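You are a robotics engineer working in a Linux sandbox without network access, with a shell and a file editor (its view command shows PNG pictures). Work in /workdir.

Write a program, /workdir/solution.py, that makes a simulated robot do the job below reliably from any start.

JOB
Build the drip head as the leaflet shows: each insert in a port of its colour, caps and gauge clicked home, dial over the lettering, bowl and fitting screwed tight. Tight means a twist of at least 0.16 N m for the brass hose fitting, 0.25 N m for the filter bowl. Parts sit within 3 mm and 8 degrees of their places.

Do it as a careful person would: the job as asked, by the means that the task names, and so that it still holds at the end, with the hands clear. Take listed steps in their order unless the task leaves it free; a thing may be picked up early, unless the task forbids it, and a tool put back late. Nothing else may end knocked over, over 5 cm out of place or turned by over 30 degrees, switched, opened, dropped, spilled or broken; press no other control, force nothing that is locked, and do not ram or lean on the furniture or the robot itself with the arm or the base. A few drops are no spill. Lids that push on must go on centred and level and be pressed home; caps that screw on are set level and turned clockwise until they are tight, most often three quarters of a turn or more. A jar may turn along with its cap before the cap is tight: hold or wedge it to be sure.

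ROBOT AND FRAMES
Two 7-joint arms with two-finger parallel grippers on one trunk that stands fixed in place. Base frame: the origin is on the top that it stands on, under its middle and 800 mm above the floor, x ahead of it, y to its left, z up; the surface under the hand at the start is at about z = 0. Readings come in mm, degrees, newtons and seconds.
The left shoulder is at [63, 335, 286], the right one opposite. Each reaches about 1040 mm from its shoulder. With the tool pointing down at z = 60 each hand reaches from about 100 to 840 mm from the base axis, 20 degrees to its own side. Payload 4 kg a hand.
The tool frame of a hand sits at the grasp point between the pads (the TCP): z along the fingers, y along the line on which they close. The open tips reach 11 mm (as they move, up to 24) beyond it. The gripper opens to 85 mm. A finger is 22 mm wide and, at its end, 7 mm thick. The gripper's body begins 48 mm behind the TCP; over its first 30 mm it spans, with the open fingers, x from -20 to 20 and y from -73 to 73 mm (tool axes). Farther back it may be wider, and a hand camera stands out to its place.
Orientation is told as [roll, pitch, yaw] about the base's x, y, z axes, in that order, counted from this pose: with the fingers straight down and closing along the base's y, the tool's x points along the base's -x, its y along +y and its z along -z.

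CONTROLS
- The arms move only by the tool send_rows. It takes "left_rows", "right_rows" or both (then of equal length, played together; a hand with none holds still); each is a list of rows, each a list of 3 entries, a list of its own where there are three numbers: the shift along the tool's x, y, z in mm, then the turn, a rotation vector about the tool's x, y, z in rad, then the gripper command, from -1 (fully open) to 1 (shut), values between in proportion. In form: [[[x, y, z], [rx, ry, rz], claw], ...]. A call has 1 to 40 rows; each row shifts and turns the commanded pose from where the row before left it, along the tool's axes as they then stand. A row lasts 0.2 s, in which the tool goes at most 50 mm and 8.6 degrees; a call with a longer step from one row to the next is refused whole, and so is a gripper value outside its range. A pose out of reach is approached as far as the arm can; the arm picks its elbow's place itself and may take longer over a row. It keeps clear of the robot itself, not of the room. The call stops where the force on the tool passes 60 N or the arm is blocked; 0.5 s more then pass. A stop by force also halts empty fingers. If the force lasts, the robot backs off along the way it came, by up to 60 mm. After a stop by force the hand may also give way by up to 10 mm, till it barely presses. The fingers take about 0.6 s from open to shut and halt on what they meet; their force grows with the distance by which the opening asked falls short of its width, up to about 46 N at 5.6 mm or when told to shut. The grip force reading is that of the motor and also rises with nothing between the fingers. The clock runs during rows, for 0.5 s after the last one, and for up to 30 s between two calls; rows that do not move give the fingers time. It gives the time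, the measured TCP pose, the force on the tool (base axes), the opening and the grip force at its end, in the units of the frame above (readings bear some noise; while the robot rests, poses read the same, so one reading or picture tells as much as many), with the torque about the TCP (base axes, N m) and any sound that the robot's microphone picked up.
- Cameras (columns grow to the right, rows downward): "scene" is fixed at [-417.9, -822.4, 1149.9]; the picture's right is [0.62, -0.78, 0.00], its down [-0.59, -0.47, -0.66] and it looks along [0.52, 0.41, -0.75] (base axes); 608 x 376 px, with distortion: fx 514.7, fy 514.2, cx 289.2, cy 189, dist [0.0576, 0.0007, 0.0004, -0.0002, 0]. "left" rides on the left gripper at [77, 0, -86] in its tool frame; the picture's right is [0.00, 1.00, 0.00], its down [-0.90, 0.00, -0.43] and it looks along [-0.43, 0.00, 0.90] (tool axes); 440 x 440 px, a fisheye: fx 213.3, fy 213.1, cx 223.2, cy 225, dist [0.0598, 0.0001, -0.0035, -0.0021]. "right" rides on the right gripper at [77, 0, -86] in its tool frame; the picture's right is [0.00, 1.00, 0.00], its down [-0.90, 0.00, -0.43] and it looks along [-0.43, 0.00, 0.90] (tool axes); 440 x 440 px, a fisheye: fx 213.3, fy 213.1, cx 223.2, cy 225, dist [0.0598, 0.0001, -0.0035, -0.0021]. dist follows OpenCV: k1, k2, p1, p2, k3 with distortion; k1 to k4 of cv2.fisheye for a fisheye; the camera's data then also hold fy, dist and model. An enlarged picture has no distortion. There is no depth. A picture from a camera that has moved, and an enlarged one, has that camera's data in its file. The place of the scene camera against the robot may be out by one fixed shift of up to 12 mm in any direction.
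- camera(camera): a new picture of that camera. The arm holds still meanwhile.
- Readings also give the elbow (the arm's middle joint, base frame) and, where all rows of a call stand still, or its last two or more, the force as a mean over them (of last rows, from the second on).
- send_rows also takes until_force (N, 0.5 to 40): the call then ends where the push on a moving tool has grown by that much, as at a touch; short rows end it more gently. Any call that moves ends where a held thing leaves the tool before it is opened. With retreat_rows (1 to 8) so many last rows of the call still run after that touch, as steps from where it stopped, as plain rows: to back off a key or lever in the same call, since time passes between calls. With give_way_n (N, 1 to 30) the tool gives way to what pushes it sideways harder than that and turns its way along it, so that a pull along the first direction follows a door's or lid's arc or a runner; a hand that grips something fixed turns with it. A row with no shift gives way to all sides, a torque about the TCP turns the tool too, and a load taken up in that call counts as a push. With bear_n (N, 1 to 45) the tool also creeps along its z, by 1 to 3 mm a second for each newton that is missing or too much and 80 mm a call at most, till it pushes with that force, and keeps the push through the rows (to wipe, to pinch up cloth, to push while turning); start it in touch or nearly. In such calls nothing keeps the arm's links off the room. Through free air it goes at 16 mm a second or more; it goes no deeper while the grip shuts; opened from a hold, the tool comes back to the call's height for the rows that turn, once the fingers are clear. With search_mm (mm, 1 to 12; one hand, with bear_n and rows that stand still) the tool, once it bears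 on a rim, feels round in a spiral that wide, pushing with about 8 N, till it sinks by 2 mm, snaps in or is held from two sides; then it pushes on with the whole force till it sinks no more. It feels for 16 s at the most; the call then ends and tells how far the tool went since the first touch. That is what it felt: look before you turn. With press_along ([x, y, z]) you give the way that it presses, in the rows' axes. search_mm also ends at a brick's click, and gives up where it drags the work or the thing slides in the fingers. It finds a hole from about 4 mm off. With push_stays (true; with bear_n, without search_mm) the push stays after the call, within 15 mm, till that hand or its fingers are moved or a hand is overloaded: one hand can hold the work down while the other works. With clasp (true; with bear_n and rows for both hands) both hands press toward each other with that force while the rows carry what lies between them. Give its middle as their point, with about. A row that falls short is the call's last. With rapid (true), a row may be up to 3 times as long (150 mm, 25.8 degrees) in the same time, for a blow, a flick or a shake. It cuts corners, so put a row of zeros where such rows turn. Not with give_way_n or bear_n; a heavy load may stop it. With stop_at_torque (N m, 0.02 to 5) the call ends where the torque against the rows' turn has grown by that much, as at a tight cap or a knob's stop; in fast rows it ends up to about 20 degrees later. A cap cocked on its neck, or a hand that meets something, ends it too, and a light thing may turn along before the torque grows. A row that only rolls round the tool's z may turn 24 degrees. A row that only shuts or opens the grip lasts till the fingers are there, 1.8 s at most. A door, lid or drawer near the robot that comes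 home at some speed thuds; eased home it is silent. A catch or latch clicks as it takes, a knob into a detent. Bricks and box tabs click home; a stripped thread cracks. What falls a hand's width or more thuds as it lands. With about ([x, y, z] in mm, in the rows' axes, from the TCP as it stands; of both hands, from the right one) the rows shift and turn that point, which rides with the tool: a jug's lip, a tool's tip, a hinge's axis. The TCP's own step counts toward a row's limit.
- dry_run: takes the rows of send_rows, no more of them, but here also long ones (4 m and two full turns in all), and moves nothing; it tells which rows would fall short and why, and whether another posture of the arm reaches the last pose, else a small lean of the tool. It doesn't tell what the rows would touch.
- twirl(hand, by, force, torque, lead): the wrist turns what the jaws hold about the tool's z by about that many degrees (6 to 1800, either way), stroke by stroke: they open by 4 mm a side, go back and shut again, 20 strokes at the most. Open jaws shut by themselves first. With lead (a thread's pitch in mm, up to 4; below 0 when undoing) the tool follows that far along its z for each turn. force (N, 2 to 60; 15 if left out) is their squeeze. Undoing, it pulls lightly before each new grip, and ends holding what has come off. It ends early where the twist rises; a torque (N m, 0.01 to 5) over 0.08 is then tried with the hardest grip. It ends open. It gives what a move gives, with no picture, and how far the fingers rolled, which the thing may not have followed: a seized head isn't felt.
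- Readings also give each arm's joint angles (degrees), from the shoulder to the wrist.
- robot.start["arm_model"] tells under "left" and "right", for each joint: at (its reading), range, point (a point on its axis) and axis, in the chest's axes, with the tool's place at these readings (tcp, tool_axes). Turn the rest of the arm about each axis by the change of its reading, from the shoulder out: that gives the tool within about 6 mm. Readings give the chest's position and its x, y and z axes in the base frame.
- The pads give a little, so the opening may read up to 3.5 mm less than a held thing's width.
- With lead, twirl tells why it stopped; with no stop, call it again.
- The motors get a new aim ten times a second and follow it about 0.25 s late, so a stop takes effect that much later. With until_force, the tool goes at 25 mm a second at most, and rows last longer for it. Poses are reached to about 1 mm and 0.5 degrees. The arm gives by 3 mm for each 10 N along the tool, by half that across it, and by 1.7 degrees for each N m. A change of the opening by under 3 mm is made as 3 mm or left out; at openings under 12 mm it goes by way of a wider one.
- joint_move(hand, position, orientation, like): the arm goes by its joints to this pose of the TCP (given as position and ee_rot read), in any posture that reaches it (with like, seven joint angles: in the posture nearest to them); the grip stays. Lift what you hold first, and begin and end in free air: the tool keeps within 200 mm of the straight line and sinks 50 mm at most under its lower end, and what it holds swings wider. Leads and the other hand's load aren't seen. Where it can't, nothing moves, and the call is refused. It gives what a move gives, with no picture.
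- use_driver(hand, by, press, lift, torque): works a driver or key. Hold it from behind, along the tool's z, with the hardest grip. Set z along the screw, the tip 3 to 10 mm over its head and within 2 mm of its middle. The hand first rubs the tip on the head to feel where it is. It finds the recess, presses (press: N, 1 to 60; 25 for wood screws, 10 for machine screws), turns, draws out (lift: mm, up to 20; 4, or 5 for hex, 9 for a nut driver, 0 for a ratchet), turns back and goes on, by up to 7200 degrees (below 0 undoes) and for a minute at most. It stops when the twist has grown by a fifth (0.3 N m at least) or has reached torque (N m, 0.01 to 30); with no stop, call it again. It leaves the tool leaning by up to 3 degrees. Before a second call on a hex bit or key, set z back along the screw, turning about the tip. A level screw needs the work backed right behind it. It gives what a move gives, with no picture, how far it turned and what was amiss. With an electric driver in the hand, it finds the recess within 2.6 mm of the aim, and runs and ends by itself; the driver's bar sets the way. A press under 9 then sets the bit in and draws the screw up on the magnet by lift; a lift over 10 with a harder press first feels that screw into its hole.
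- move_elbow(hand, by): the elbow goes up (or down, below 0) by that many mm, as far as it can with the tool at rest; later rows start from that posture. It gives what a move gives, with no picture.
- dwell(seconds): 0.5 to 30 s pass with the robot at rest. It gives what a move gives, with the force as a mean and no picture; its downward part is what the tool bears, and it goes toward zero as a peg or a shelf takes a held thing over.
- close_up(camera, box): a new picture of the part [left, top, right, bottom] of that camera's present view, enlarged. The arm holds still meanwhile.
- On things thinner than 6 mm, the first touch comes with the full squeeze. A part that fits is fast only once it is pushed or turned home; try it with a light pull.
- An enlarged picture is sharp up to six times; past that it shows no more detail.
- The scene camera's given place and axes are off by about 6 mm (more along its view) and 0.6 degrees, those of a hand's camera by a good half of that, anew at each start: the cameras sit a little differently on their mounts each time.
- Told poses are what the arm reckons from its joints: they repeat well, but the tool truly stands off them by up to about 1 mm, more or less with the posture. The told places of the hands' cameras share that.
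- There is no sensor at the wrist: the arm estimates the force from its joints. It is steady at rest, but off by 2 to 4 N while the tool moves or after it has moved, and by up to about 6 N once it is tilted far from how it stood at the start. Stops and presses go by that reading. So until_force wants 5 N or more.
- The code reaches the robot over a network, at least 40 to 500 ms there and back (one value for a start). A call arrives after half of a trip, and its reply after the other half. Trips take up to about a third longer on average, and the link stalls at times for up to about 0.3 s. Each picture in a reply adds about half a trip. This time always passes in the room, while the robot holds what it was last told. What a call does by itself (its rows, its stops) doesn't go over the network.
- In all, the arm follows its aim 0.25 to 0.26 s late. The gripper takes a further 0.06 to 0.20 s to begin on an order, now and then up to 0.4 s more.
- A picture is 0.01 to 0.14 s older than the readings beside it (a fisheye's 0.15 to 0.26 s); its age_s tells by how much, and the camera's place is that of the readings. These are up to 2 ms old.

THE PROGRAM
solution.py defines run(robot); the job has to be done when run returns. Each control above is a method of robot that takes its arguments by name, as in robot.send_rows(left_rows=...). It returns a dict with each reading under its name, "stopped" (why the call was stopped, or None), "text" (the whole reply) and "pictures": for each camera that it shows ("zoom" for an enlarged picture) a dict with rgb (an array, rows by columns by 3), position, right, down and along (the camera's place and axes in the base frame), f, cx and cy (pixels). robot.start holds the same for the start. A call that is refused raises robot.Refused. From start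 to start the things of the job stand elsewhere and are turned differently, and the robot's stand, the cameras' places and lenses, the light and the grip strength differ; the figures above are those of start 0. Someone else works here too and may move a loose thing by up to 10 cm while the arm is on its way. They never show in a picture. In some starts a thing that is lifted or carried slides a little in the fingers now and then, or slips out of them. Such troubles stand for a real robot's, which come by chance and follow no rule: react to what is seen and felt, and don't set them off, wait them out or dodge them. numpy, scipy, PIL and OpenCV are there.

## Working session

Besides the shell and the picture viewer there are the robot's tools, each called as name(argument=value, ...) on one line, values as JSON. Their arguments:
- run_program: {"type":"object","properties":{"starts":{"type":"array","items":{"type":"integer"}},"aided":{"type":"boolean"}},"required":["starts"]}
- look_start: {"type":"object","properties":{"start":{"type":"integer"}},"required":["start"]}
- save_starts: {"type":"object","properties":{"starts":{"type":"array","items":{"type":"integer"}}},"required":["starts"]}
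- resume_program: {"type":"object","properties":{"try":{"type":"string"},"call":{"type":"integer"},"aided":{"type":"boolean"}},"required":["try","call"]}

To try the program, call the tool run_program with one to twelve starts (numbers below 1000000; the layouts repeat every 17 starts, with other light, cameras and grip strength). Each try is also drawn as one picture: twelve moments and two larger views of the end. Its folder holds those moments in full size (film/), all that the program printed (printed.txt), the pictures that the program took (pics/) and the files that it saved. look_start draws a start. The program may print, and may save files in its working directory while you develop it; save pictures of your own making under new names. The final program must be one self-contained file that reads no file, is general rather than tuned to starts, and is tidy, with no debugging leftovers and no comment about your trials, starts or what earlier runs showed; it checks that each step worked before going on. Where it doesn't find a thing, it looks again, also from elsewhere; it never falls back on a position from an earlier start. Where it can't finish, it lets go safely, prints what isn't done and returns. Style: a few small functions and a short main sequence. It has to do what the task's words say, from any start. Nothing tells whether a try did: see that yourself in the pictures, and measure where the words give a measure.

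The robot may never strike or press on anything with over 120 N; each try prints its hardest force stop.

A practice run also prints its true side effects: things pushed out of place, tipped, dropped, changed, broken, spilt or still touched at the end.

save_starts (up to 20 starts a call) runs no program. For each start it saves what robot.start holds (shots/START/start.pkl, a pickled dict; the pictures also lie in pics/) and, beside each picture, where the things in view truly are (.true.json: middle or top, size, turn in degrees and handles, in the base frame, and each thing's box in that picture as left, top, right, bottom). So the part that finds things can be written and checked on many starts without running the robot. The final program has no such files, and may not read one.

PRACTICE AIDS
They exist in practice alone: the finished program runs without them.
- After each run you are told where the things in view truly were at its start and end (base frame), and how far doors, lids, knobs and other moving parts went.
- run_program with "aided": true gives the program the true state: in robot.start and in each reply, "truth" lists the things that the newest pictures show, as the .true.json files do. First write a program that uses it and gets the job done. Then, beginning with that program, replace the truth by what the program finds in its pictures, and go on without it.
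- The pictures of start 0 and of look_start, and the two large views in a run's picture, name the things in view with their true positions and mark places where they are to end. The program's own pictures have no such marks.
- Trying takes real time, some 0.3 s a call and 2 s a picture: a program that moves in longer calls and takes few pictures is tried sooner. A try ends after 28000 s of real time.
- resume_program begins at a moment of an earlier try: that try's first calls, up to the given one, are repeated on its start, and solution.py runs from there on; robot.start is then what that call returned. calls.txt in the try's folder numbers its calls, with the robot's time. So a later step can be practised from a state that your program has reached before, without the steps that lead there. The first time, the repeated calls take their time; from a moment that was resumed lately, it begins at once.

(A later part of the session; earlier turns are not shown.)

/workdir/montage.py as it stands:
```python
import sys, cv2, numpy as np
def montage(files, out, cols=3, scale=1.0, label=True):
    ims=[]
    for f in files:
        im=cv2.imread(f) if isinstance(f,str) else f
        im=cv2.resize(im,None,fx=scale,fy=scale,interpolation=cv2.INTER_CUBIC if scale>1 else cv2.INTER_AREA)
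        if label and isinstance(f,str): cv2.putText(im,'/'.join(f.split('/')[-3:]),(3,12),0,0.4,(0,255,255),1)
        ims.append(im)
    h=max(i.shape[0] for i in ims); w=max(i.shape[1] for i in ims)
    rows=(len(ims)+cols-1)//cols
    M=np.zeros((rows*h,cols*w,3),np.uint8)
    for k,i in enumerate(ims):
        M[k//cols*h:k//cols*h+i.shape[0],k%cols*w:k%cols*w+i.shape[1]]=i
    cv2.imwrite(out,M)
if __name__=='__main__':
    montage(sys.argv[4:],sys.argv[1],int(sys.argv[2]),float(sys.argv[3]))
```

```bash
cd /workdir; python3 - <<'E'
import json,pickle
for s in range(17):
    seen={}
    for c in ['scene','left','right']:
        for t in json.load(open(f'/workdir/shots/{s}/pics/000_{c}.true.json'))['things']:
            seen[(t['name'],tuple(t['centre']))]=t
    d=pickle.load(open(f'shots/{s}/start.pkl','rb'))
    print(s,d['left_position'],d['right_position'],d['left_ee_rot'],d['right_ee_rot'],d['chest position'], d['arm_model']['left']['point'][0], d['arm_model']['right']['point'][0], d['pictures']['scene']['rgb'].shape, d['pictures']['left']['rgb'].shape,d['pictures']['left']['f'],d['pictures']['left']['model'])
    print('    ',' '.join(f"{k[0].split()[0][:3]}{k[0].split()[-1][:3]}({k[1][0]:.0f},{k[1][1]:.0f},{k[1][2]:.0f})t{t['tilt']}" for k,t in sorted(seen.items())))
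E
```

```text
0 [459.9, -5.9, 370.0] [453.5, -626.3, 304.8] [0.0, 0.0, 0.0] [0.0, 0.0, 0.0] [0.0, -0.0, 285.9] [60.0, 330.0, -128.3] [60.0, -330.0, -128.3] (376, 608, 3) (440, 440, 3) 213.3 fisheye
     barcap(108,-423,14)t90 barcap(141,-515,14)t90 barcap(165,-466,15)t87 barcap(181,-563,14)t90 barcap(205,-243,37)t0 barcap(256,-386,27)t90 bluins(288,-469,27)t0 bluins(400,-368,27)t0 brafit(167,206,17)t90 filscr(203,-18,38)t0 greins(190,-524,14)t0 greins(379,-540,7)t90 inlstr(244,93,27)t0 orasea(298,145,24)t0 redins(213,-480,27)t0 redins(249,-427,27)t0
1 [459.8, 20.9, 373.9] [408.0, -360.0, 306.9] [-0.1, -0.1, -0.1] [-0.1, 0.0, -0.2] [0.1, 0.1, 285.8] [60.0, 330.0, -128.3] [60.0, -330.0, -128.3] (376, 608, 3) (440, 440, 3) 213.3 fisheye
     barcap(129,146,14)t90 barcap(150,-414,14)t90 barcap(210,-360,27)t90 barcap(241,264,27)t90 barcap(286,-323,27)t90 barcap(341,-339,27)t90 bluins(339,-283,27)t0 bluins(384,-243,27)t0 brafit(214,332,17)t90 filscr(240,193,38)t0 greins(169,-462,14)t0 greins(393,-449,14)t0 inlstr(194,198,27)t0 orasea(298,245,24)t0 redins(162,-356,14)t0 redins(381,-336,27)t0
2 [459.6, -1.9, 374.0] [62.5, -676.9, 343.0] [0.0, 0.0, 0.0] [-0.1, 0.0, 0.0] [-0.2, 0.0, 285.8] [60.0, 330.0, -128.3] [60.0, -330.0, -128.3] (376, 608, 3) (440, 440, 3) 213.3 fisheye
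     barcap(115,-660,14)t90 barcap(152,-708,14)t90 barcap(188,-755,14)t90 barcap(223,-331,27)t90 barcap(234,-576,27)t90 barcap(278,-634,27)t90 bluins(176,-671,14)t0 bluins(210,-674,27)t0 brafit(205,-20,30)t88 filscr(217,-237,38)t0 greins(271,-565,27)t0 greins(395,-608,27)t0 inlstr(257,43,14)t0 orasea(298,-55,24)t0 redins(321,-566,27)t0 redins(356,-737,14)t0
3 [451.4, -87.9, 273.9] [434.4, -485.5, 324.7] [-0.1, -0.1, 0.0] [0.0, 0.0, 0.0] [0.1, -0.1, 286.0] [60.0, 330.0, -128.3] [60.0, -330.0, -128.3] (376, 608, 3) (440, 440, 3) 213.3 fisheye
     barcap(128,-457,14)t90 barcap(178,-564,14)t90 barcap(205,-243,37)t0 barcap(229,-372,27)t90 barcap(261,-483,27)t90 barcap(283,-417,27)t90 bluins(131,-394,14)t0 bluins(332,-402,27)t0 brafit(246,232,17)t90 filscr(205,94,38)t0 greins(283,-378,27)t0 greins(385,-521,14)t0 inlstr(125,24,14)t0 orasea(298,145,24)t0 redins(365,-389,27)t0 redins(381,-444,27)t0
4 [455.5, -62.9, 374.3] [439.8, -610.3, 296.7] [-0.1, 0.0, -0.1] [0.0, 0.0, 0.0] [-0.1, -0.1, 285.9] [60.0, 330.0, -128.3] [60.0, -330.0, -128.3] (376, 608, 3) (440, 440, 3) 213.3 fisheye
     barcap(114,-400,14)t90 barcap(138,83,14)t90 barcap(144,-552,14)t90 barcap(312,-453,27)t90 barcap(367,-535,14)t90 barcap(388,-323,27)t90 bluins(200,-463,27)t0 bluins(350,-575,14)t0 brafit(192,292,17)t90 filscr(211,56,38)t0 greins(312,-405,27)t0 greins(397,-422,27)t0 inlstr(137,24,14)t0 orasea(298,145,24)t0 redins(193,-562,14)t0 redins(278,-411,27)t0
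5 [455.6, -61.2, 373.2] [208.8, -781.7, 276.9] [0.0, 0.0, -0.1] [0.0, 0.0, 0.0] [-0.0, 0.2, 285.8] [60.0, 330.0, -128.3] [60.0, -330.0, -128.3] (376, 608, 3) (440, 440, 3) 213.3 fisheye
     barcap(108,-558,14)t90 barcap(164,-568,14)t90 barcap(205,-343,37)t0 barcap(216,-556,27)t90 barcap(344,-622,15)t87 barcap(366,-539,27)t90 bluins(278,-601,27)t0 bluins(301,-457,27)t0 brafit(121,64,17)t90 filscr(172,-16,25)t0 greins(293,-549,27)t0 greins(388,-427,27)t0 inlstr(245,-53,27)t0 orasea(298,45,24)t0 redins(134,-617,14)t0 redins(175,-648,14)t0
6 [459.5, -6.3, 374.1] [61.3, -676.3, 373.4] [0.0, 0.0, 0.0] [0.0, 0.1, 0.0] [-0.2, 0.1, 285.7] [60.0, 330.0, -128.3] [60.0, -330.0, -128.3] (376, 608, 3) (440, 440, 3) 213.3 fisheye
     barcap(179,-753,14)t90 barcap(205,-385,37)t0 barcap(269,-693,27)t88 barcap(339,-637,27)t90 barcap(353,-724,14)t90 barcap(368,-759,14)t90 bluins(220,-700,27)t0 bluins(312,-559,27)t0 brafit(152,11,17)t90 filscr(236,48,25)t0 greins(261,-579,27)t0 greins(292,-631,27)t0 inlstr(101,-75,8)t90 orasea(298,-55,24)t0 redins(113,-687,14)t0 redins(192,-634,27)t0
7 [429.4, 164.9, 345.3] [497.4, -219.4, 305.0] [0.0, 0.0, 0.0] [0.0, -0.1, -0.1] [-0.0, -0.1, 285.8] [60.0, 330.0, -128.3] [60.0, -330.0, -128.3] (376, 608, 3) (440, 440, 3) 213.3 fisheye
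     barcap(130,-254,14)t90 barcap(205,15,37)t0 barcap(207,151,27)t90 barcap(248,-261,27)t90 barcap(308,-217,27)t90 barcap(387,-251,27)t90 bluins(178,-344,14)t0 bluins(359,-326,14)t0 brafit(147,430,17)t90 filscr(151,259,25)t0 greins(364,-170,27)t0 greins(373,-207,27)t0 inlstr(256,259,27)t0 orasea(298,345,24)t0 redins(217,-207,27)t0 redins(358,-353,14)t0
8 [455.2, -64.3, 374.1] [370.3, -506.2, 269.5] [0.0, 0.0, 0.0] [0.0, 0.0, -0.1] [0.0, -0.0, 285.8] [60.0, 330.0, -128.3] [60.0, -330.0, -128.3] (376, 608, 3) (440, 440, 3) 213.3 fisheye
     barcap(127,-573,14)t90 barcap(133,-635,14)t90 barcap(153,-519,14)t90 barcap(213,-113,27)t90 barcap(295,-519,27)t90 barcap(370,-602,27)t90 bluins(224,-536,27)t0 bluins(246,-473,27)t0 brafit(207,78,30)t90 filscr(120,-22,25)t0 greins(270,-577,27)t0 greins(295,-481,27)t0 inlstr(119,21,14)t0 orasea(298,45,24)t0 redins(362,-494,27)t0 redins(377,-650,14)t0
9 [452.7, 80.0, 296.9] [456.4, -295.2, 338.4] [0.0, 0.0, -0.1] [0.0, -0.1, 0.0] [0.0, -0.1, 285.9] [60.0, 330.0, -128.3] [60.0, -330.0, -128.3] (376, 608, 3) (440, 440, 3) 213.3 fisheye
     barcap(106,215,14)t90 barcap(148,-289,14)t90 barcap(173,-236,15)t87 barcap(203,128,27)t90 barcap(288,-169,27)t90 barcap(476,-364,14)t90 bluins(287,-227,27)t0 bluins(372,-146,27)t0 brafit(238,443,17)t90 filscr(280,283,38)t0 greins(209,-111,27)t0 greins(227,-42,27)t0 inlstr(240,383,27)t0 orasea(298,345,24)t0 redins(177,-331,14)t0 redins(259,-327,7)t90
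10 [543.5, -2.9, 307.6] [62.3, -677.1, 326.4] [0.0, 0.0, 0.0] [0.0, 0.0, 0.0] [-0.0, 0.1, 285.8] [60.0, 330.0, -128.3] [60.0, -330.0, -128.3] (376, 608, 3) (440, 440, 3) 213.3 fisheye
     barcap(103,-669,14)t90 barcap(137,-619,14)t90 barcap(205,-443,37)t0 barcap(218,-326,27)t90 barcap(268,-700,27)t90 barcap(329,-584,27)t90 bluins(153,-665,7)t90 bluins(240,-638,27)t0 brafit(135,-13,17)t90 filscr(314,-138,38)t0 greins(174,-730,14)t0 greins(278,-593,27)t0 inlstr(209,-96,27)t0 orasea(298,-55,24)t0 redins(190,-767,14)t0 redins(374,-765,14)t0
11 [457.4, 46.5, 373.8] [396.1, -371.8, 307.6] [0.0, 0.0, 0.0] [-0.2, 0.0, 0.1] [0.1, 0.0, 285.7] [60.0, 330.0, -128.3] [60.0, -330.0, -128.3] (376, 608, 3) (440, 440, 3) 213.3 fisheye
     barcap(155,-330,14)t90 barcap(194,-409,14)t90 barcap(205,-35,37)t0 barcap(217,172,27)t90 barcap(254,-274,27)t90 barcap(263,-227,27)t90 bluins(151,-268,14)t0 bluins(249,-331,27)t0 brafit(220,326,30)t90 filscr(145,185,25)t0 greins(335,-317,27)t0 greins(386,-202,27)t0 inlstr(249,282,27)t0 orasea(298,295,24)t0 redins(369,-393,14)t0 redins(381,-252,27)t0
12 [458.7, -28.7, 374.0] [172.9, -660.4, 355.0] [0.0, 0.0, 0.0] [0.0, 0.0, 0.0] [0.1, 0.0, 285.9] [60.0, 330.0, -128.3] [60.0, -330.0, -128.3] (376, 608, 3) (440, 440, 3) 213.3 fisheye
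     barcap(153,-608,14)t90 barcap(198,-530,27)t90 barcap(205,-343,37)t0 barcap(296,-640,14)t89 barcap(343,-563,27)t90 barcap(444,-666,14)t90 bluins(253,-459,27)t0 bluins(402,-449,27)t0 brafit(132,78,17)t90 filscr(160,-31,25)t0 greins(135,-495,14)t0 greins(283,-489,27)t0 inlstr(210,-163,27)t0 orasea(298,45,24)t0 redins(246,-555,27)t0 redins(252,-598,27)t0
13 [459.2, -32.4, 374.2] [396.2, -485.9, 305.3] [0.0, -0.1, 0.0] [0.1, 0.0, 0.0] [-0.0, -0.0, 285.8] [60.0, 330.0, -128.3] [60.0, -330.0, -128.3] (376, 608, 3) (440, 440, 3) 213.3 fisheye
     barcap(111,-465,14)t90 barcap(205,-412,27)t90 barcap(248,-375,27)t90 barcap(267,-469,27)t90 barcap(377,-546,14)t90 barcap(390,-332,27)t90 bluins(328,-516,14)t0 bluins(380,-376,27)t0 brafit(128,259,17)t90 filscr(300,52,38)t0 greins(158,-466,14)t0 greins(192,-531,14)t0 inlstr(176,36,14)t0 orasea(298,145,24)t0 redins(332,-557,14)t0 redins(337,-387,27)t0
14 [459.8, 3.7, 373.9] [403.0, -479.5, 341.6] [0.0, 0.0, 0.0] [0.0, 0.1, 0.0] [0.1, 0.1, 285.8] [60.0, 330.0, -128.3] [60.0, -330.0, -128.3] (376, 608, 3) (440, 440, 3) 213.3 fisheye
     barcap(105,-419,14)t90 barcap(135,-540,14)t90 barcap(191,163,27)t90 barcap(252,-410,27)t90 barcap(315,-331,27)t90 barcap(384,-485,24)t0 bluins(129,-346,14)t0 bluins(391,-371,27)t0 brafit(136,270,17)t90 filscr(163,116,25)t0 greins(386,-255,27)t0 greins(387,-518,14)t0 inlstr(297,140,27)t0 orasea(298,195,24)t0 redins(276,-340,27)t0 redins(346,-402,27)t0
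15 [457.7, -46.5, 372.0] [417.6, -490.6, 359.7] [0.0, -0.1, 0.2] [0.0, 0.1, -0.1] [0.4, 0.1, 285.7] [60.0, 330.0, -128.3] [60.0, -330.0, -128.3] (376, 608, 3) (440, 440, 3) 213.3 fisheye
     barcap(115,7,14)t90 barcap(132,-643,14)t90 barcap(241,-521,27)t90 barcap(307,-532,27)t90 barcap(354,-630,14)t90 barcap(360,-545,27)t90 bluins(315,-588,27)t0 bluins(360,-675,14)t0 brafit(149,94,17)t90 filscr(220,-193,38)t0 greins(171,-571,14)t0 greins(252,-559,27)t0 inlstr(291,141,14)t0 orasea(298,45,24)t0 redins(376,-447,27)t0 redins(390,-406,27)t0
16 [540.9, -49.3, 285.8] [210.3, -781.2, 279.8] [0.0, 0.1, 0.0] [0.0, 0.0, 0.0] [0.0, -0.1, 285.7] [60.0, 330.0, -128.3] [60.0, -330.0, -128.3] (376, 608, 3) (440, 440, 3) 213.3 fisheye
     barcap(156,-641,14)t90 barcap(205,-443,37)t0 barcap(268,-691,27)t90 barcap(296,-149,27)t90 barcap(390,-562,27)t90 bluins(114,-626,14)t0 bluins(332,-618,27)t0 brafit(82,-14,17)t90 filbow(373,-50,51)t0 filscr(201,-208,38)t0 greins(289,-582,27)t0 greins(351,-678,27)t0 inlstr(246,27,14)t0 orasea(298,-55,24)t0 redins(156,-747,14)t0 redins(311,-689,27)t0
```

```bash
cd /workdir; cat > lib0.py <<'E'
import numpy as np, cv2, pickle
from scipy.spatial.transform import Rotation as Rot
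R0=np.diag([-1.,1,-1])
def rot_of(rpy): return Rot.from_euler('xyz',rpy,degrees=True).as_matrix()@R0
def rpy_of(R): return Rot.from_matrix(R@R0).as_euler('xyz',degrees=True)
class Arm:
    def __init__(s,robot,side):
        s.robot=robot; s.side=side; s.claw=-1; s.take(robot.start)
    def take(s,r):
        s.r=r; s.p=np.array(r[s.side+'_position'],float); s.R=rot_of(r[s.side+'_ee_rot']); return r
    def rows(s,p,R,step=45,turn=8):
        dp=p-s.p; rv=Rot.from_matrix(s.R.T@R).as_rotvec()
        n=int(max(1,np.ceil(np.linalg.norm(dp)/step),np.ceil(np.degrees(np.linalg.norm(rv))/turn)))
        rows=[];Rc=s.R
        for i in range(n):
            rows.append([list(map(float,Rc.T@dp/n)),list(map(float,rv/n)),float(s.claw)])
            Rc=Rc@Rot.from_rotvec(rv/n).as_matrix()
        return rows
    def go(s,p,R=None,step=45,**k):
        R=s.R if R is None else R
        rows=s.rows(np.array(p,float),R,step)
        for i in range(0,len(rows),40):
            s.take(s.robot.send_rows(**{s.side+'_rows':rows[i:i+40]},**k))
        return s.r
E
cat lib0.py > solution.py; cat >> solution.py <<'E'
def run(robot):
    L=Arm(robot,'left'); Rr=Arm(robot,'right')
    print(robot.start.get('truth'))
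    r=Rr.go([400,-219,330]); print(r['text'], list(r.keys()), list(r['pictures'].keys()))
    r=L.go([330,300,330])
    r=Rr.go([330,-30,300],rot_of([0,-30,0]));print(r['text'])
    r=robot.camera(camera='right'); print(r['text'])
    for box in ([60,60,380,380],[60,100,220,260],[220,100,380,260],[60,220,220,380],[220,220,380,380]):
        r=robot.close_up(camera='right',box=box); print(r['text'],{k:(v if k!='rgb' else v.shape) for k,v in r['pictures']['zoom'].items()})
    r=Rr.go([300,-150,250],rot_of([0,20,0]));print(r['text'])
    r=robot.camera(camera='right')
    r=L.go([300,250,250],rot_of([0,20,0]));print(r['text'])
    r=robot.camera(camera='left')
    for box in ([60,60,380,380],[60,100,220,260],[220,100,380,260],[60,220,220,380],[220,220,380,380]):
        r=robot.close_up(camera='left',box=box)
    print(r.get('truth'))
E
```

```text
(no output)
```

run_program(starts=[7], aided=true)

```text
start 7: the program ran to its end; ended at 13 s after 18 calls; force stops 0; side effects: none; picture: runs/003_start7/film.png
truly, at the start (base frame, mm): red flow insert middle [358.0, -353.0, 14.0], turned -83.0 degrees; green flow insert middle [373.0, -207.0, 27.0], turned -169.0 degrees; blue flow insert middle [178.0, -344.0, 14.0], turned -147.0 degrees; blue flow insert middle [359.0, -326.0, 14.0], turned -95.0 degrees; red flow insert middle [217.0, -207.0, 27.0], turned -48.0 degrees; green flow insert middle [364.0, -170.0, 27.0], turned 37.0 degrees; inlet strainer middle [256.0, 259.0, 27.0], turned 33.0 degrees; orange seal middle [298.0, 345.0, 24.0], turned -90.0 degrees; filter screen middle [151.0, 259.0, 25.0], turned -36.0 degrees; barbed cap middle [205.0, 15.0, 37.0], turned -90.0 degrees; barbed cap middle [207.0, 151.0, 27.0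], turned -24.0 degrees; barbed cap middle [308.0, -217.0, 27.0], turned -12.0 degrees; barbed cap middle [248.0, -261.0, 27.0], turned 11.0 degrees; barbed cap middle [130.0, -254.0, 14.0], turned -163.0 degrees; barbed cap middle [387.0, -251.0, 27.0], turned -23.0 degrees; brass hose fitting middle [147.0, 430.0, 17.0], turned 150.0 degrees
truly, at the end (base frame, mm): red flow insert middle [358.0, -353.0, 14.0], turned -83.0 degrees; green flow insert middle [373.0, -207.0, 27.0], turned -169.0 degrees; blue flow insert middle [178.0, -344.0, 14.0], turned -147.0 degrees; blue flow insert middle [359.0, -326.0, 14.0], turned -95.0 degrees; red flow insert middle [217.0, -207.0, 27.0], turned -48.0 degrees; green flow insert middle [364.0, -170.0, 27.0], turned 37.0 degrees; inlet strainer middle [256.0, 259.0, 27.0], turned 33.0 degrees; orange seal middle [298.0, 345.0, 24.0], turned -90.0 degrees; filter screen middle [151.0, 259.0, 25.0], turned -36.0 degrees; barbed cap middle [205.0, 15.0, 37.0], turned -90.0 degrees; barbed cap middle [207.0, 151.0, 27.0], turned -24.0 degrees; barbed cap middle [308.0, -217.0, 27.0], turned -12.0 degrees; barbed cap middle [248.0, -261.0, 27.0], turned 11.0 degrees; barbed cap middle [130.0, -254.0, 14.0], turned -163.0 degrees; barbed cap middle [387.0, -251.0, 27.0], turned -23.0 degrees; brass hose fitting middle [147.0, 430.0, 17.0], turned 150.0 degrees
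 34.0, -73.2, 101.3, 16.6, 81.3, 122.0]
right_elbow: [273.0, -417.1, 638.0]
left joints allow a turn about the tool's z of: [10.0, -350.0]
chest position: [-0.0, -0.1, 285.8]
chest axes: [[1.0, -0.0001, 0.0], [0.0001, 1.0, 0.0], [0.0, 0.0, 1.0]]
[{'name': 'red flow insert', 'centre': [358.0, -353.0, 14.0], 'size': [14.0, 14.0, 28.0], 'yaw': -83.0, 'tilt': 0, 'foot_top_z': [0.0, 28.0]}, {'name': 'green flow insert', 'centre': [373.0, -207.0, 27.0], 'size': [14.0, 14.0, 28.0], 'yaw': -169.0, 'tilt': 0, 'foot_top_z': [13.0, 41.0]}, {'name': 'blue flow insert', 'centre': [178.0, -344.0, 14.0], 'size': [14.0, 14.0, 28.0], 'yaw': -147.0, 'tilt': 0, 'foot_top_z': [0.0, 28.0]}, {'name': 'blue flow insert', 'centre': [359.0, -326.0, 14.0], 'size': [14.0, 14.0, 28.0], 'yaw': -95.0, 'tilt': 0, 'foot_top_z': [0.0, 28.0]}, {'name': 'red flow insert', 'centre': [217.0, -207.0, 27.0], 'size': [14.0, 14.0, 28.0], 'yaw': -48.0, 'tilt': 0, 'foot_top_z': [13.0, 41.0]}, {'name': 'green flow insert', 'centre': [364.0, -170.0, 27.0], 'size': [14.0, 14.0, 28.0], 'yaw': 37.0, 'tilt': 0, 'foot_top_z': [13.0, 41.0]}, {'name': 'inlet strainer', 'centre': [256.0, 259.0, 27.0], 'size': [16.0, 16.0, 28.0], 'yaw': 33.0, 'tilt': 0, 'foot_top_z': [13.0, 41.0]}, {'name': 'orange seal', 'centre': [298.0, 345.0, 24.0], 'size': [54.0, 54.0, 6.0], 'yaw': -90.0, 'tilt': 0, 'foot_top_z': [21.0, 27.0]}, {'name': 'filter screen', 'centre': [151.0, 259.0, 25.0], 'size': [27.0, 27.0, 50.0], 'yaw': -36.0, 'tilt': 0, 'foot_top_z': [0.0, 50.0]}, {'name': 'barbed cap', 'centre': [205.0, 15.0, 37.0], 'size': [28.0, 28.0, 47.0], 'yaw': -90.0, 'tilt': 0, 'foot_top_z': [13.0, 60.0]}, {'name': 'barbed cap', 'centre': [207.0, 151.0, 27.0], 'size': [28.0, 28.0, 47.0], 'yaw': -24.0, 'tilt': 90, 'foot_top_z': [13.0, 41.0]}, {'name':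 'barbed cap', 'centre': [308.0, -217.0, 27.0], 'size': [28.0, 28.0, 47.0], 'yaw': -12.0, 'tilt': 90, 'foot_top_z': [13.0, 41.0]}, {'name': 'barbed cap', 'centre': [248.0, -261.0, 27.0], 'size': [28.0, 28.0, 47.0], 'yaw': 11.0, 'tilt': 90, 'foot_top_z': [13.0, 41.0]}, {'name': 'barbed cap', 'centre': [130.0, -254.0, 14.0], 'size': [28.0, 28.0, 47.0], 'yaw': -163.0, 'tilt': 90, 'foot_top_z': [0.0, 28.0]}, {'name': 'barbed cap', 'centre': [387.0, -251.0, 27.0], 'size': [28.0, 28.0, 47.0], 'yaw': -23.0, 'tilt': 90, 'foot_top_z': [13.0, 41.0]}, {'name': 'brass hose fitting', 'centre': [147.0, 430.0, 17.0], 'size': [34.0, 34.0, 58.0], 'yaw': 150.0, 'tilt': 90, 'foot_top_z': [-4.0, 38.0]}]
```

```bash
cd /workdir; ls runs/003_start7 runs/003_start7/*/; cat runs/003_start7/calls.txt; cut -c1-400 runs/003_start7/printed.txt | head -70
```

```text
runs/003_start7:
calls.txt
film
film.png
pics
printed.txt
solution.py

runs/003_start7/film/:
00_0s.png
01_0s.png
02_6s.png
03_6s.png
04_6s.png
05_6s.png
06_11s.png
07_11s.png
08_11s.png
09_11s.png
10_13s.png
11_13s.png

runs/003_start7/pics/:
000_left.json
000_left.png
000_right.json
000_right.png
000_scene.json
000_scene.png
005_right.json
005_right.png
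006_zoom.json
006_zoom.png
007_zoom.json
007_zoom.png
008_zoom.json
008_zoom.png
009_zoom.json
009_zoom.png
010_zoom.json
010_zoom.png
012_right.json
012_right.png
015_left.json
015_left.png
016_zoom.json
016_zoom.png
017_zoom.json
017_zoom.png
018_zoom.json
018_zoom.png
019_zoom.json
019_zoom.png
020_zoom.json
020_zoom.png
1 1.2 s send_rows
2 3.7 s send_rows
3 5.8 s send_rows
4 5.9 s camera
5 6.2 s close_up
6 6.5 s close_up
7 6.8 s close_up
8 7.0 s close_up
9 7.3 s close_up
10 9.5 s send_rows
11 9.6 s camera
12 11.0 s send_rows
13 11.2 s camera
14 11.5 s close_up
15 11.8 s close_up
16 12.0 s close_up
17 12.3 s close_up
18 12.6 s close_up
[{'name': 'red flow insert', 'centre': [358.0, -353.0, 14.0], 'size': [14.0, 14.0, 28.0], 'yaw': -83.0, 'tilt': 0, 'foot_top_z': [0.0, 28.0]}, {'name': 'green flow insert', 'centre': [373.0, -207.0, 27.0], 'size': [14.0, 14.0, 28.0], 'yaw': -169.0, 'tilt': 0, 'foot_top_z': [13.0, 41.0]}, {'name': 'blue flow insert', 'centre': [178.0, -344.0, 14.0], 'size': [14.0, 14.0, 28.0], 'yaw': -147.0, 'tilt'
clock: 1.2
left_position: [429.4, 164.9, 345.2]
left_ee_rot: [0.0, 0.0, 0.0]
left_force: [0.1, 0.0, 0.4]
left_moment: [0.04, 0.06, 0.0]
left_opening: 85.3
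left_grasp_force: 0.1
left_joint angles: [-4.1, 16.4, -38.0, 83.8, 10.0, 83.3, 146.0]
left_elbow: [174.1, 345.2, 691.1]
right_position: [399.7, -218.9, 329.5]
right_ee_rot: [0.0, -0.4, -0.1]
right_force: [0.3, -1.0, -0.5]
right_moment: [0.24, 0.12, 0.07]
right_opening: 85.3
right_grasp_force: 0.1
right_joint angles: [-36.6, 18.2, -72.0, 93.9, 17.7, 80.4, 142.5]
right_elbow: [154.9, -413.0, 687.0]
right joints allow a turn about the tool's z of: [330.0, -80.0]
chest position: [-0.0, -0.1, 285.8]
chest axes: [[1.0, 0.0, 0.0], [0.0, 1.0, 0.0], [0.0, 0.0, 1.0]] ['stopped', 'text', 'clock', 'left_position', 'left_ee_rot', 'left_force', 'left_moment', 'left_opening', 'left_grasp_force', 'left_joint angles', 'left_elbow', 'right_position', 'right_ee_rot', 'right_force', 'right_moment', 'right_opening', 'right_grasp_force', 'right_joint angles', 'right_elbow', "right joints allow a turn about th
clock: 5.8
left_position: [330.4, 300.2, 330.5]
left_ee_rot: [0.0, 0.0, 0.0]
left_force: [0.8, -1.7, 2.1]
left_moment: [0.24, 0.16, -0.04]
left_opening: 85.3
left_grasp_force: 0.1
left_joint angles: [-5.7, -4.7, -10.6, 106.5, -0.9, 78.1, 175.3]
left_elbow: [23.9, 332.1, 705.0]
right_position: [329.7, -29.9, 301.5]
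right_ee_rot: [0.0, -29.7, -0.2]
right_force: [1.6, -0.1, -1.0]
right_moment: [0.06, 0.29, 0.2]
right_opening: 85.3
right_grasp_force: 0.0
right_joint angles: [13.6, 13.7, -65.6, 108.7, 46.1, 66.7, 82.4]
right_elbow: [153.1, -316.9, 696.1]
right joints allow a turn about the tool's z of: [260.0, -120.0]
chest position: [-0.0, -0.1, 285.8]
chest axes: [[1.0, 0.0, 0.0], [0.0, 1.0, 0.0], [0.0, 0.0, 1.0]]
taken
0.91 times; it has an f, cx and cy of its own {'position': array([221. , -29. , 338.1]), 'right': array([4.e-04, 1.e+00, 8.e-04]), 'down': array([ 0.572 , -0.0009,  0.8202]), 'along': array([ 8.202e-01,  1.000e-04, -5.720e-01]), 'f': 193.7, 'cx': 226.6, 'cy': 230.3, 'age_s': 0.163, 'rgb': (440, 440, 3)}
2.01 times; it has an f, cx and cy of its own {'position': array([221. , -29.1, 338.2]), 'right': array([5.e-04, 1.e+00, 9.e-04]), 'down': array([ 0.572 , -0.001 ,  0.8202]), 'along': array([ 8.202e-01,  1.000e-04, -5.720e-01]), 'f': 427.8, 'cx': 446.2, 'cy': 348.4, 'age_s': 0.166, 'rgb': (440, 440, 3)}
2.06 times; it has an f, cx and cy of its own {'position': array([221.1, -29.1, 338.2]), 'right': array([5.e-04, 1.e+00, 9.e-04]), 'down': array([ 0.5719, -0.0011,  0.8203]), 'along': array([ 8.203e-01,  1.000e-04, -5.719e-01]), 'f': 439.6, 'cx': 7.1, 'cy': 349.4, 'age_s': 0.169, 'rgb': (440, 440, 3)}
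1.85 times; it has an f, cx and cy of its own {'position': array([221. , -29.1, 338.3]), 'right': array([6.e-04, 1.e+00, 9.e-04]), 'down': array([ 0.5719, -0.0011,  0.8203]), 'along': array([ 0.8203,  0.    , -0.5719]), 'f': 393.8, 'cx': 445.7, 'cy': 13.4, 'age_s': 0.162, 'rgb': (440, 440, 3)}
1.90 times; it has an f, cx and cy of its own {'position': array([221.1, -29.1, 338.3]), 'right': array([6.e-04, 1.e+00, 9.e-04]), 'down': array([ 0.5719, -0.0011,  0.8203]), 'along': array([ 0.8203,  0.    , -0.5719]), 'f': 406.2, 'cx': 7.1, 'cy': 11.4, 'age_s': 0.175, 'rgb': (440, 440, 3)}
clock: 9.5
left_position: [330.3, 300.2, 330.5]
left_ee_rot: [0.0, 0.0, 0.0]
left_force: [0.8, -1.7, 2.0]
left_moment: [0.24, 0.14, -0.03]
left_opening: 85.3
left_grasp_force: 0.0
left_joint angles: [-5.7, -4.7, -10.5, 106.5, -0.9, 78.1, 175.3]
left_elbow: [23.9, 332.1, 705.0]
right_position: [301.5, -150.7, 249.1]
right_ee_rot: [0.4, 20.3, 0.4]
right_force: [-1.4, -1.6, 1.0]
right_moment: [0.07, -0.27, 0.04]
right_opening: 85.3
right_grasp_force: 0.1
right_joint angles: [-20.1, 34.4, -73.2, 101.2, 16.6, 81.3, 122.3]
right_elbow: [275.1, -419.1, 636.1]
right joints allow a turn about the tool's z of: [330.0, -110.0]
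chest position: [-0.0, -0.1, 285.8]
chest axes: [[1.0, 0.0, -0.0001], [0.0, 1.0, 0.0001], [0.0001, -0.0001, 1.0]]
clock: 11.0
left_position: [299.2, 249.3, 249.9]
left_ee_rot: [0.2, 20.0, 0.1]
```

View /workdir/runs/003_start7/film.png

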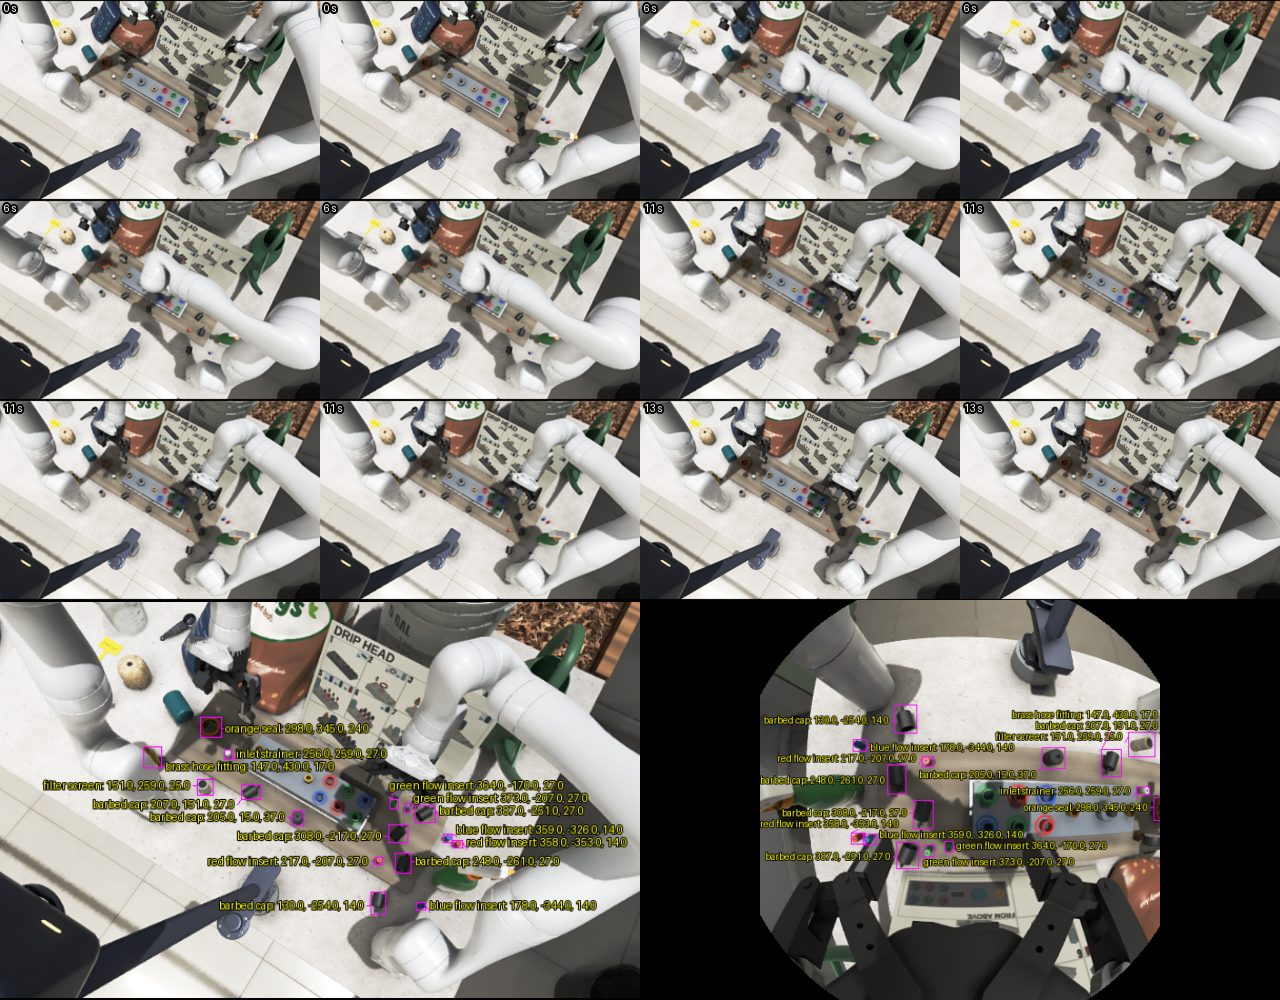

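```bash
cd /workdir; python3 montage.py v/a.png 4 1 runs/003_start7/pics/0{05,06,07,08,12,15,16,17,18,19,20}_*.png
```

```text
(no output)
```

View /workdir/v/a.png

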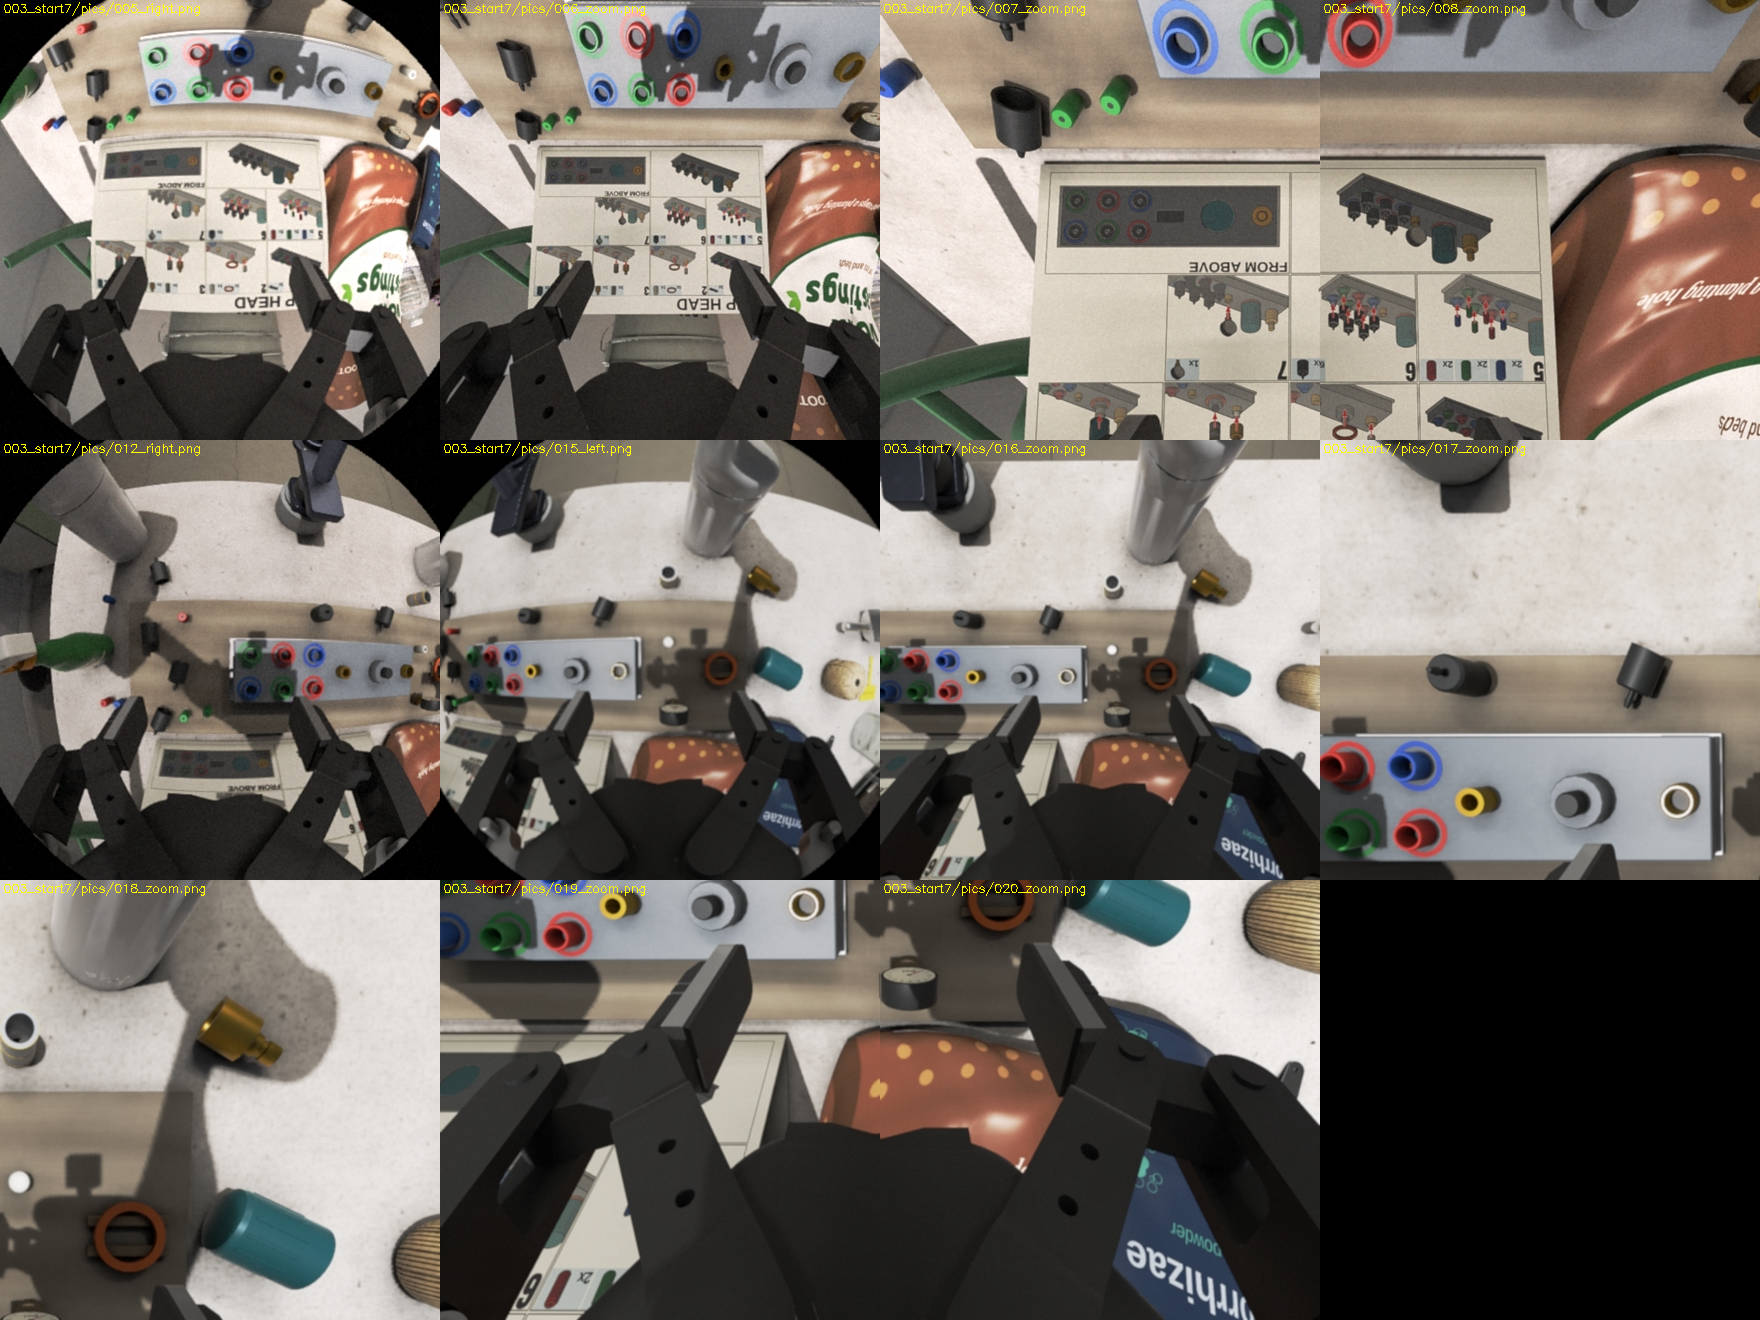

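```bash
cd /workdir; cat >> lib0.py <<'E'
def project(pic,P):
    d=np.asarray(P,float)-pic['position']
    x,y,z=d@pic['right'],d@pic['down'],d@pic['along']
    if pic.get('model')=='fisheye':
        r=np.hypot(x,y); th=np.arctan2(r,z); k=pic['dist']
        td=th*(1+k[0]*th**2+k[1]*th**4+k[2]*th**6+k[3]*th**8)
        s=td/np.maximum(r,1e-9)
        return np.stack([pic['cx']+pic['f']*x*s,pic['cy']+pic['fy']*y*s],-1)
    return np.stack([pic['cx']+pic['f']*x/z,pic['cy']+pic.get('fy',pic['f'])*y/z],-1)
E
cat lib0.py > solution.py; cat >> solution.py <<'E'
def zoom(robot,cam,pic,P,half):
    u,v=project(pic,P)
    return robot.close_up(camera=cam,box=[int(u-half),int(v-half),int(u+half),int(v+half)])
def run(robot):
    L=Arm(robot,'left'); Rr=Arm(robot,'right')
    r=Rr.go([400,-219,330])
    r=L.go([330,300,330])
    r=Rr.go([380,-30,330],rot_of([0,-45,0]))
    r=robot.camera(camera='right')
    for v in (150,95):
      for u in (290,235,180,125):
        r=robot.close_up(camera='right',box=[u-40,v+15,u+40,v+95])
    r=Rr.go([300,-219,330],rot_of([0,0,0]))
    r=L.go([330,300,150],rot_of([0,0,0]))
    pic=robot.camera(camera='left')['pictures']['left']
    for P in ([256,259,27],[298,345,24],[375,270,30],[298,430,20],[298,190,70],[298,130,70],[298,60,70]):
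        zoom(robot,'left',pic,P,50)
    r=L.go([280,250,130],rot_of([0,-30,0]))
    pic=robot.camera(camera='left')['pictures']['left']
    for P in ([256,259,27],[298,345,24],[375,270,30],[298,190,70],[298,130,70]):
        zoom(robot,'left',pic,P,50)
E
```

```text
(no output)
```

run_program(starts=[7])

```text
start 7: the program crashed; ended at 15 s after 22 calls; force stops 0; side effects: none; picture: runs/004_start7/film.png
truly, at the start (base frame, mm): red flow insert middle [358.0, -353.0, 14.0], turned -83.0 degrees; green flow insert middle [373.0, -207.0, 27.0], turned -169.0 degrees; blue flow insert middle [178.0, -344.0, 14.0], turned -147.0 degrees; blue flow insert middle [359.0, -326.0, 14.0], turned -95.0 degrees; red flow insert middle [217.0, -207.0, 27.0], turned -48.0 degrees; green flow insert middle [364.0, -170.0, 27.0], turned 37.0 degrees; inlet strainer middle [256.0, 259.0, 27.0], turned 33.0 degrees; orange seal middle [298.0, 345.0, 24.0], turned -90.0 degrees; filter screen middle [151.0, 259.0, 25.0], turned -36.0 degrees; barbed cap middle [205.0, 15.0, 37.0], turned -90.0 degrees; barbed cap middle [207.0, 151.0, 27.0], turned -24.0 degrees; barbed cap middle [308.0, -217.0, 27.0], turned -12.0 degrees; barbed cap middle [248.0, -261.0, 27.0], turned 11.0 degrees; barbed cap middle [130.0, -254.0, 14.0], turned -163.0 degrees; barbed cap middle [387.0, -251.0, 27.0], turned -23.0 degrees; brass hose fitting middle [147.0, 430.0, 17.0], turned 150.0 degrees
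truly, at the end (base frame, mm): red flow insert middle [358.0, -353.0, 14.0], turned -83.0 degrees; green flow insert middle [373.0, -207.0, 27.0], turned -169.0 degrees; blue flow insert middle [178.0, -344.0, 14.0], turned -147.0 degrees; blue flow insert middle [359.0, -326.0, 14.0], turned -95.0 degrees; red flow insert middle [217.0, -207.0, 27.0], turned -48.0 degrees; green flow insert middle [364.0, -170.0, 27.0], turned 37.0 degrees; inlet strainer middle [256.0, 259.0, 27.0], turned 33.0 degrees; orange seal middle [298.0, 345.0, 24.0], turned -90.0 degrees; filter screen middle [151.0, 259.0, 25.0], turned -36.0 degrees; barbed cap middle [205.0, 15.0, 37.0], turned -90.0 degrees; barbed cap middle [207.0, 151.0, 27.0], turned -24.0 degrees; barbed cap middle [308.0, -217.0, 27.0], turned -12.0 degrees; barbed cap middle [248.0, -261.0, 27.0], turned 11.0 degrees; barbed cap middle [130.0, -254.0, 14.0], turned -163.0 degrees; barbed cap middle [387.0, -251.0, 27.0], turned -23.0 degrees; brass hose fitting middle [147.0, 430.0, 17.0], turned 150.0 degrees
Traceback (most recent call last):
  File "solution.py", line 50, in run
    zoom(robot,'left',pic,P,50)
    ~~~~^^^^^^^^^^^^^^^^^^^^^^^
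  File "solution.py", line 36, in zoom
    return robot.close_up(camera=cam,box=[int(u-half),int(v-half),int(u+half),int(v+half)])
           ~~~~~~~~~~~~~~^^^^^^^^^^^^^^^^^^^^^^^^^^^^^^^^^^^^^^^^^^^^^^^^^^^^^^^^^^^^^^^^^^
Refused: -38 is not a number from 0 to 440
```

```bash
cd /workdir; python3 - <<'E'
import cv2,glob
from montage import montage
fs=sorted(glob.glob('runs/004_start7/pics/*zoom.png'))
montage([cv2.imread(f)[::-1,::-1].copy() for f in fs[:8]],'v/a.png',4,1)
montage(sorted(glob.glob('runs/004_start7/pics/0[1-9]*left.png'))+fs[8:],'v/b.png',4,1)
E
```

```text
(no output)
```

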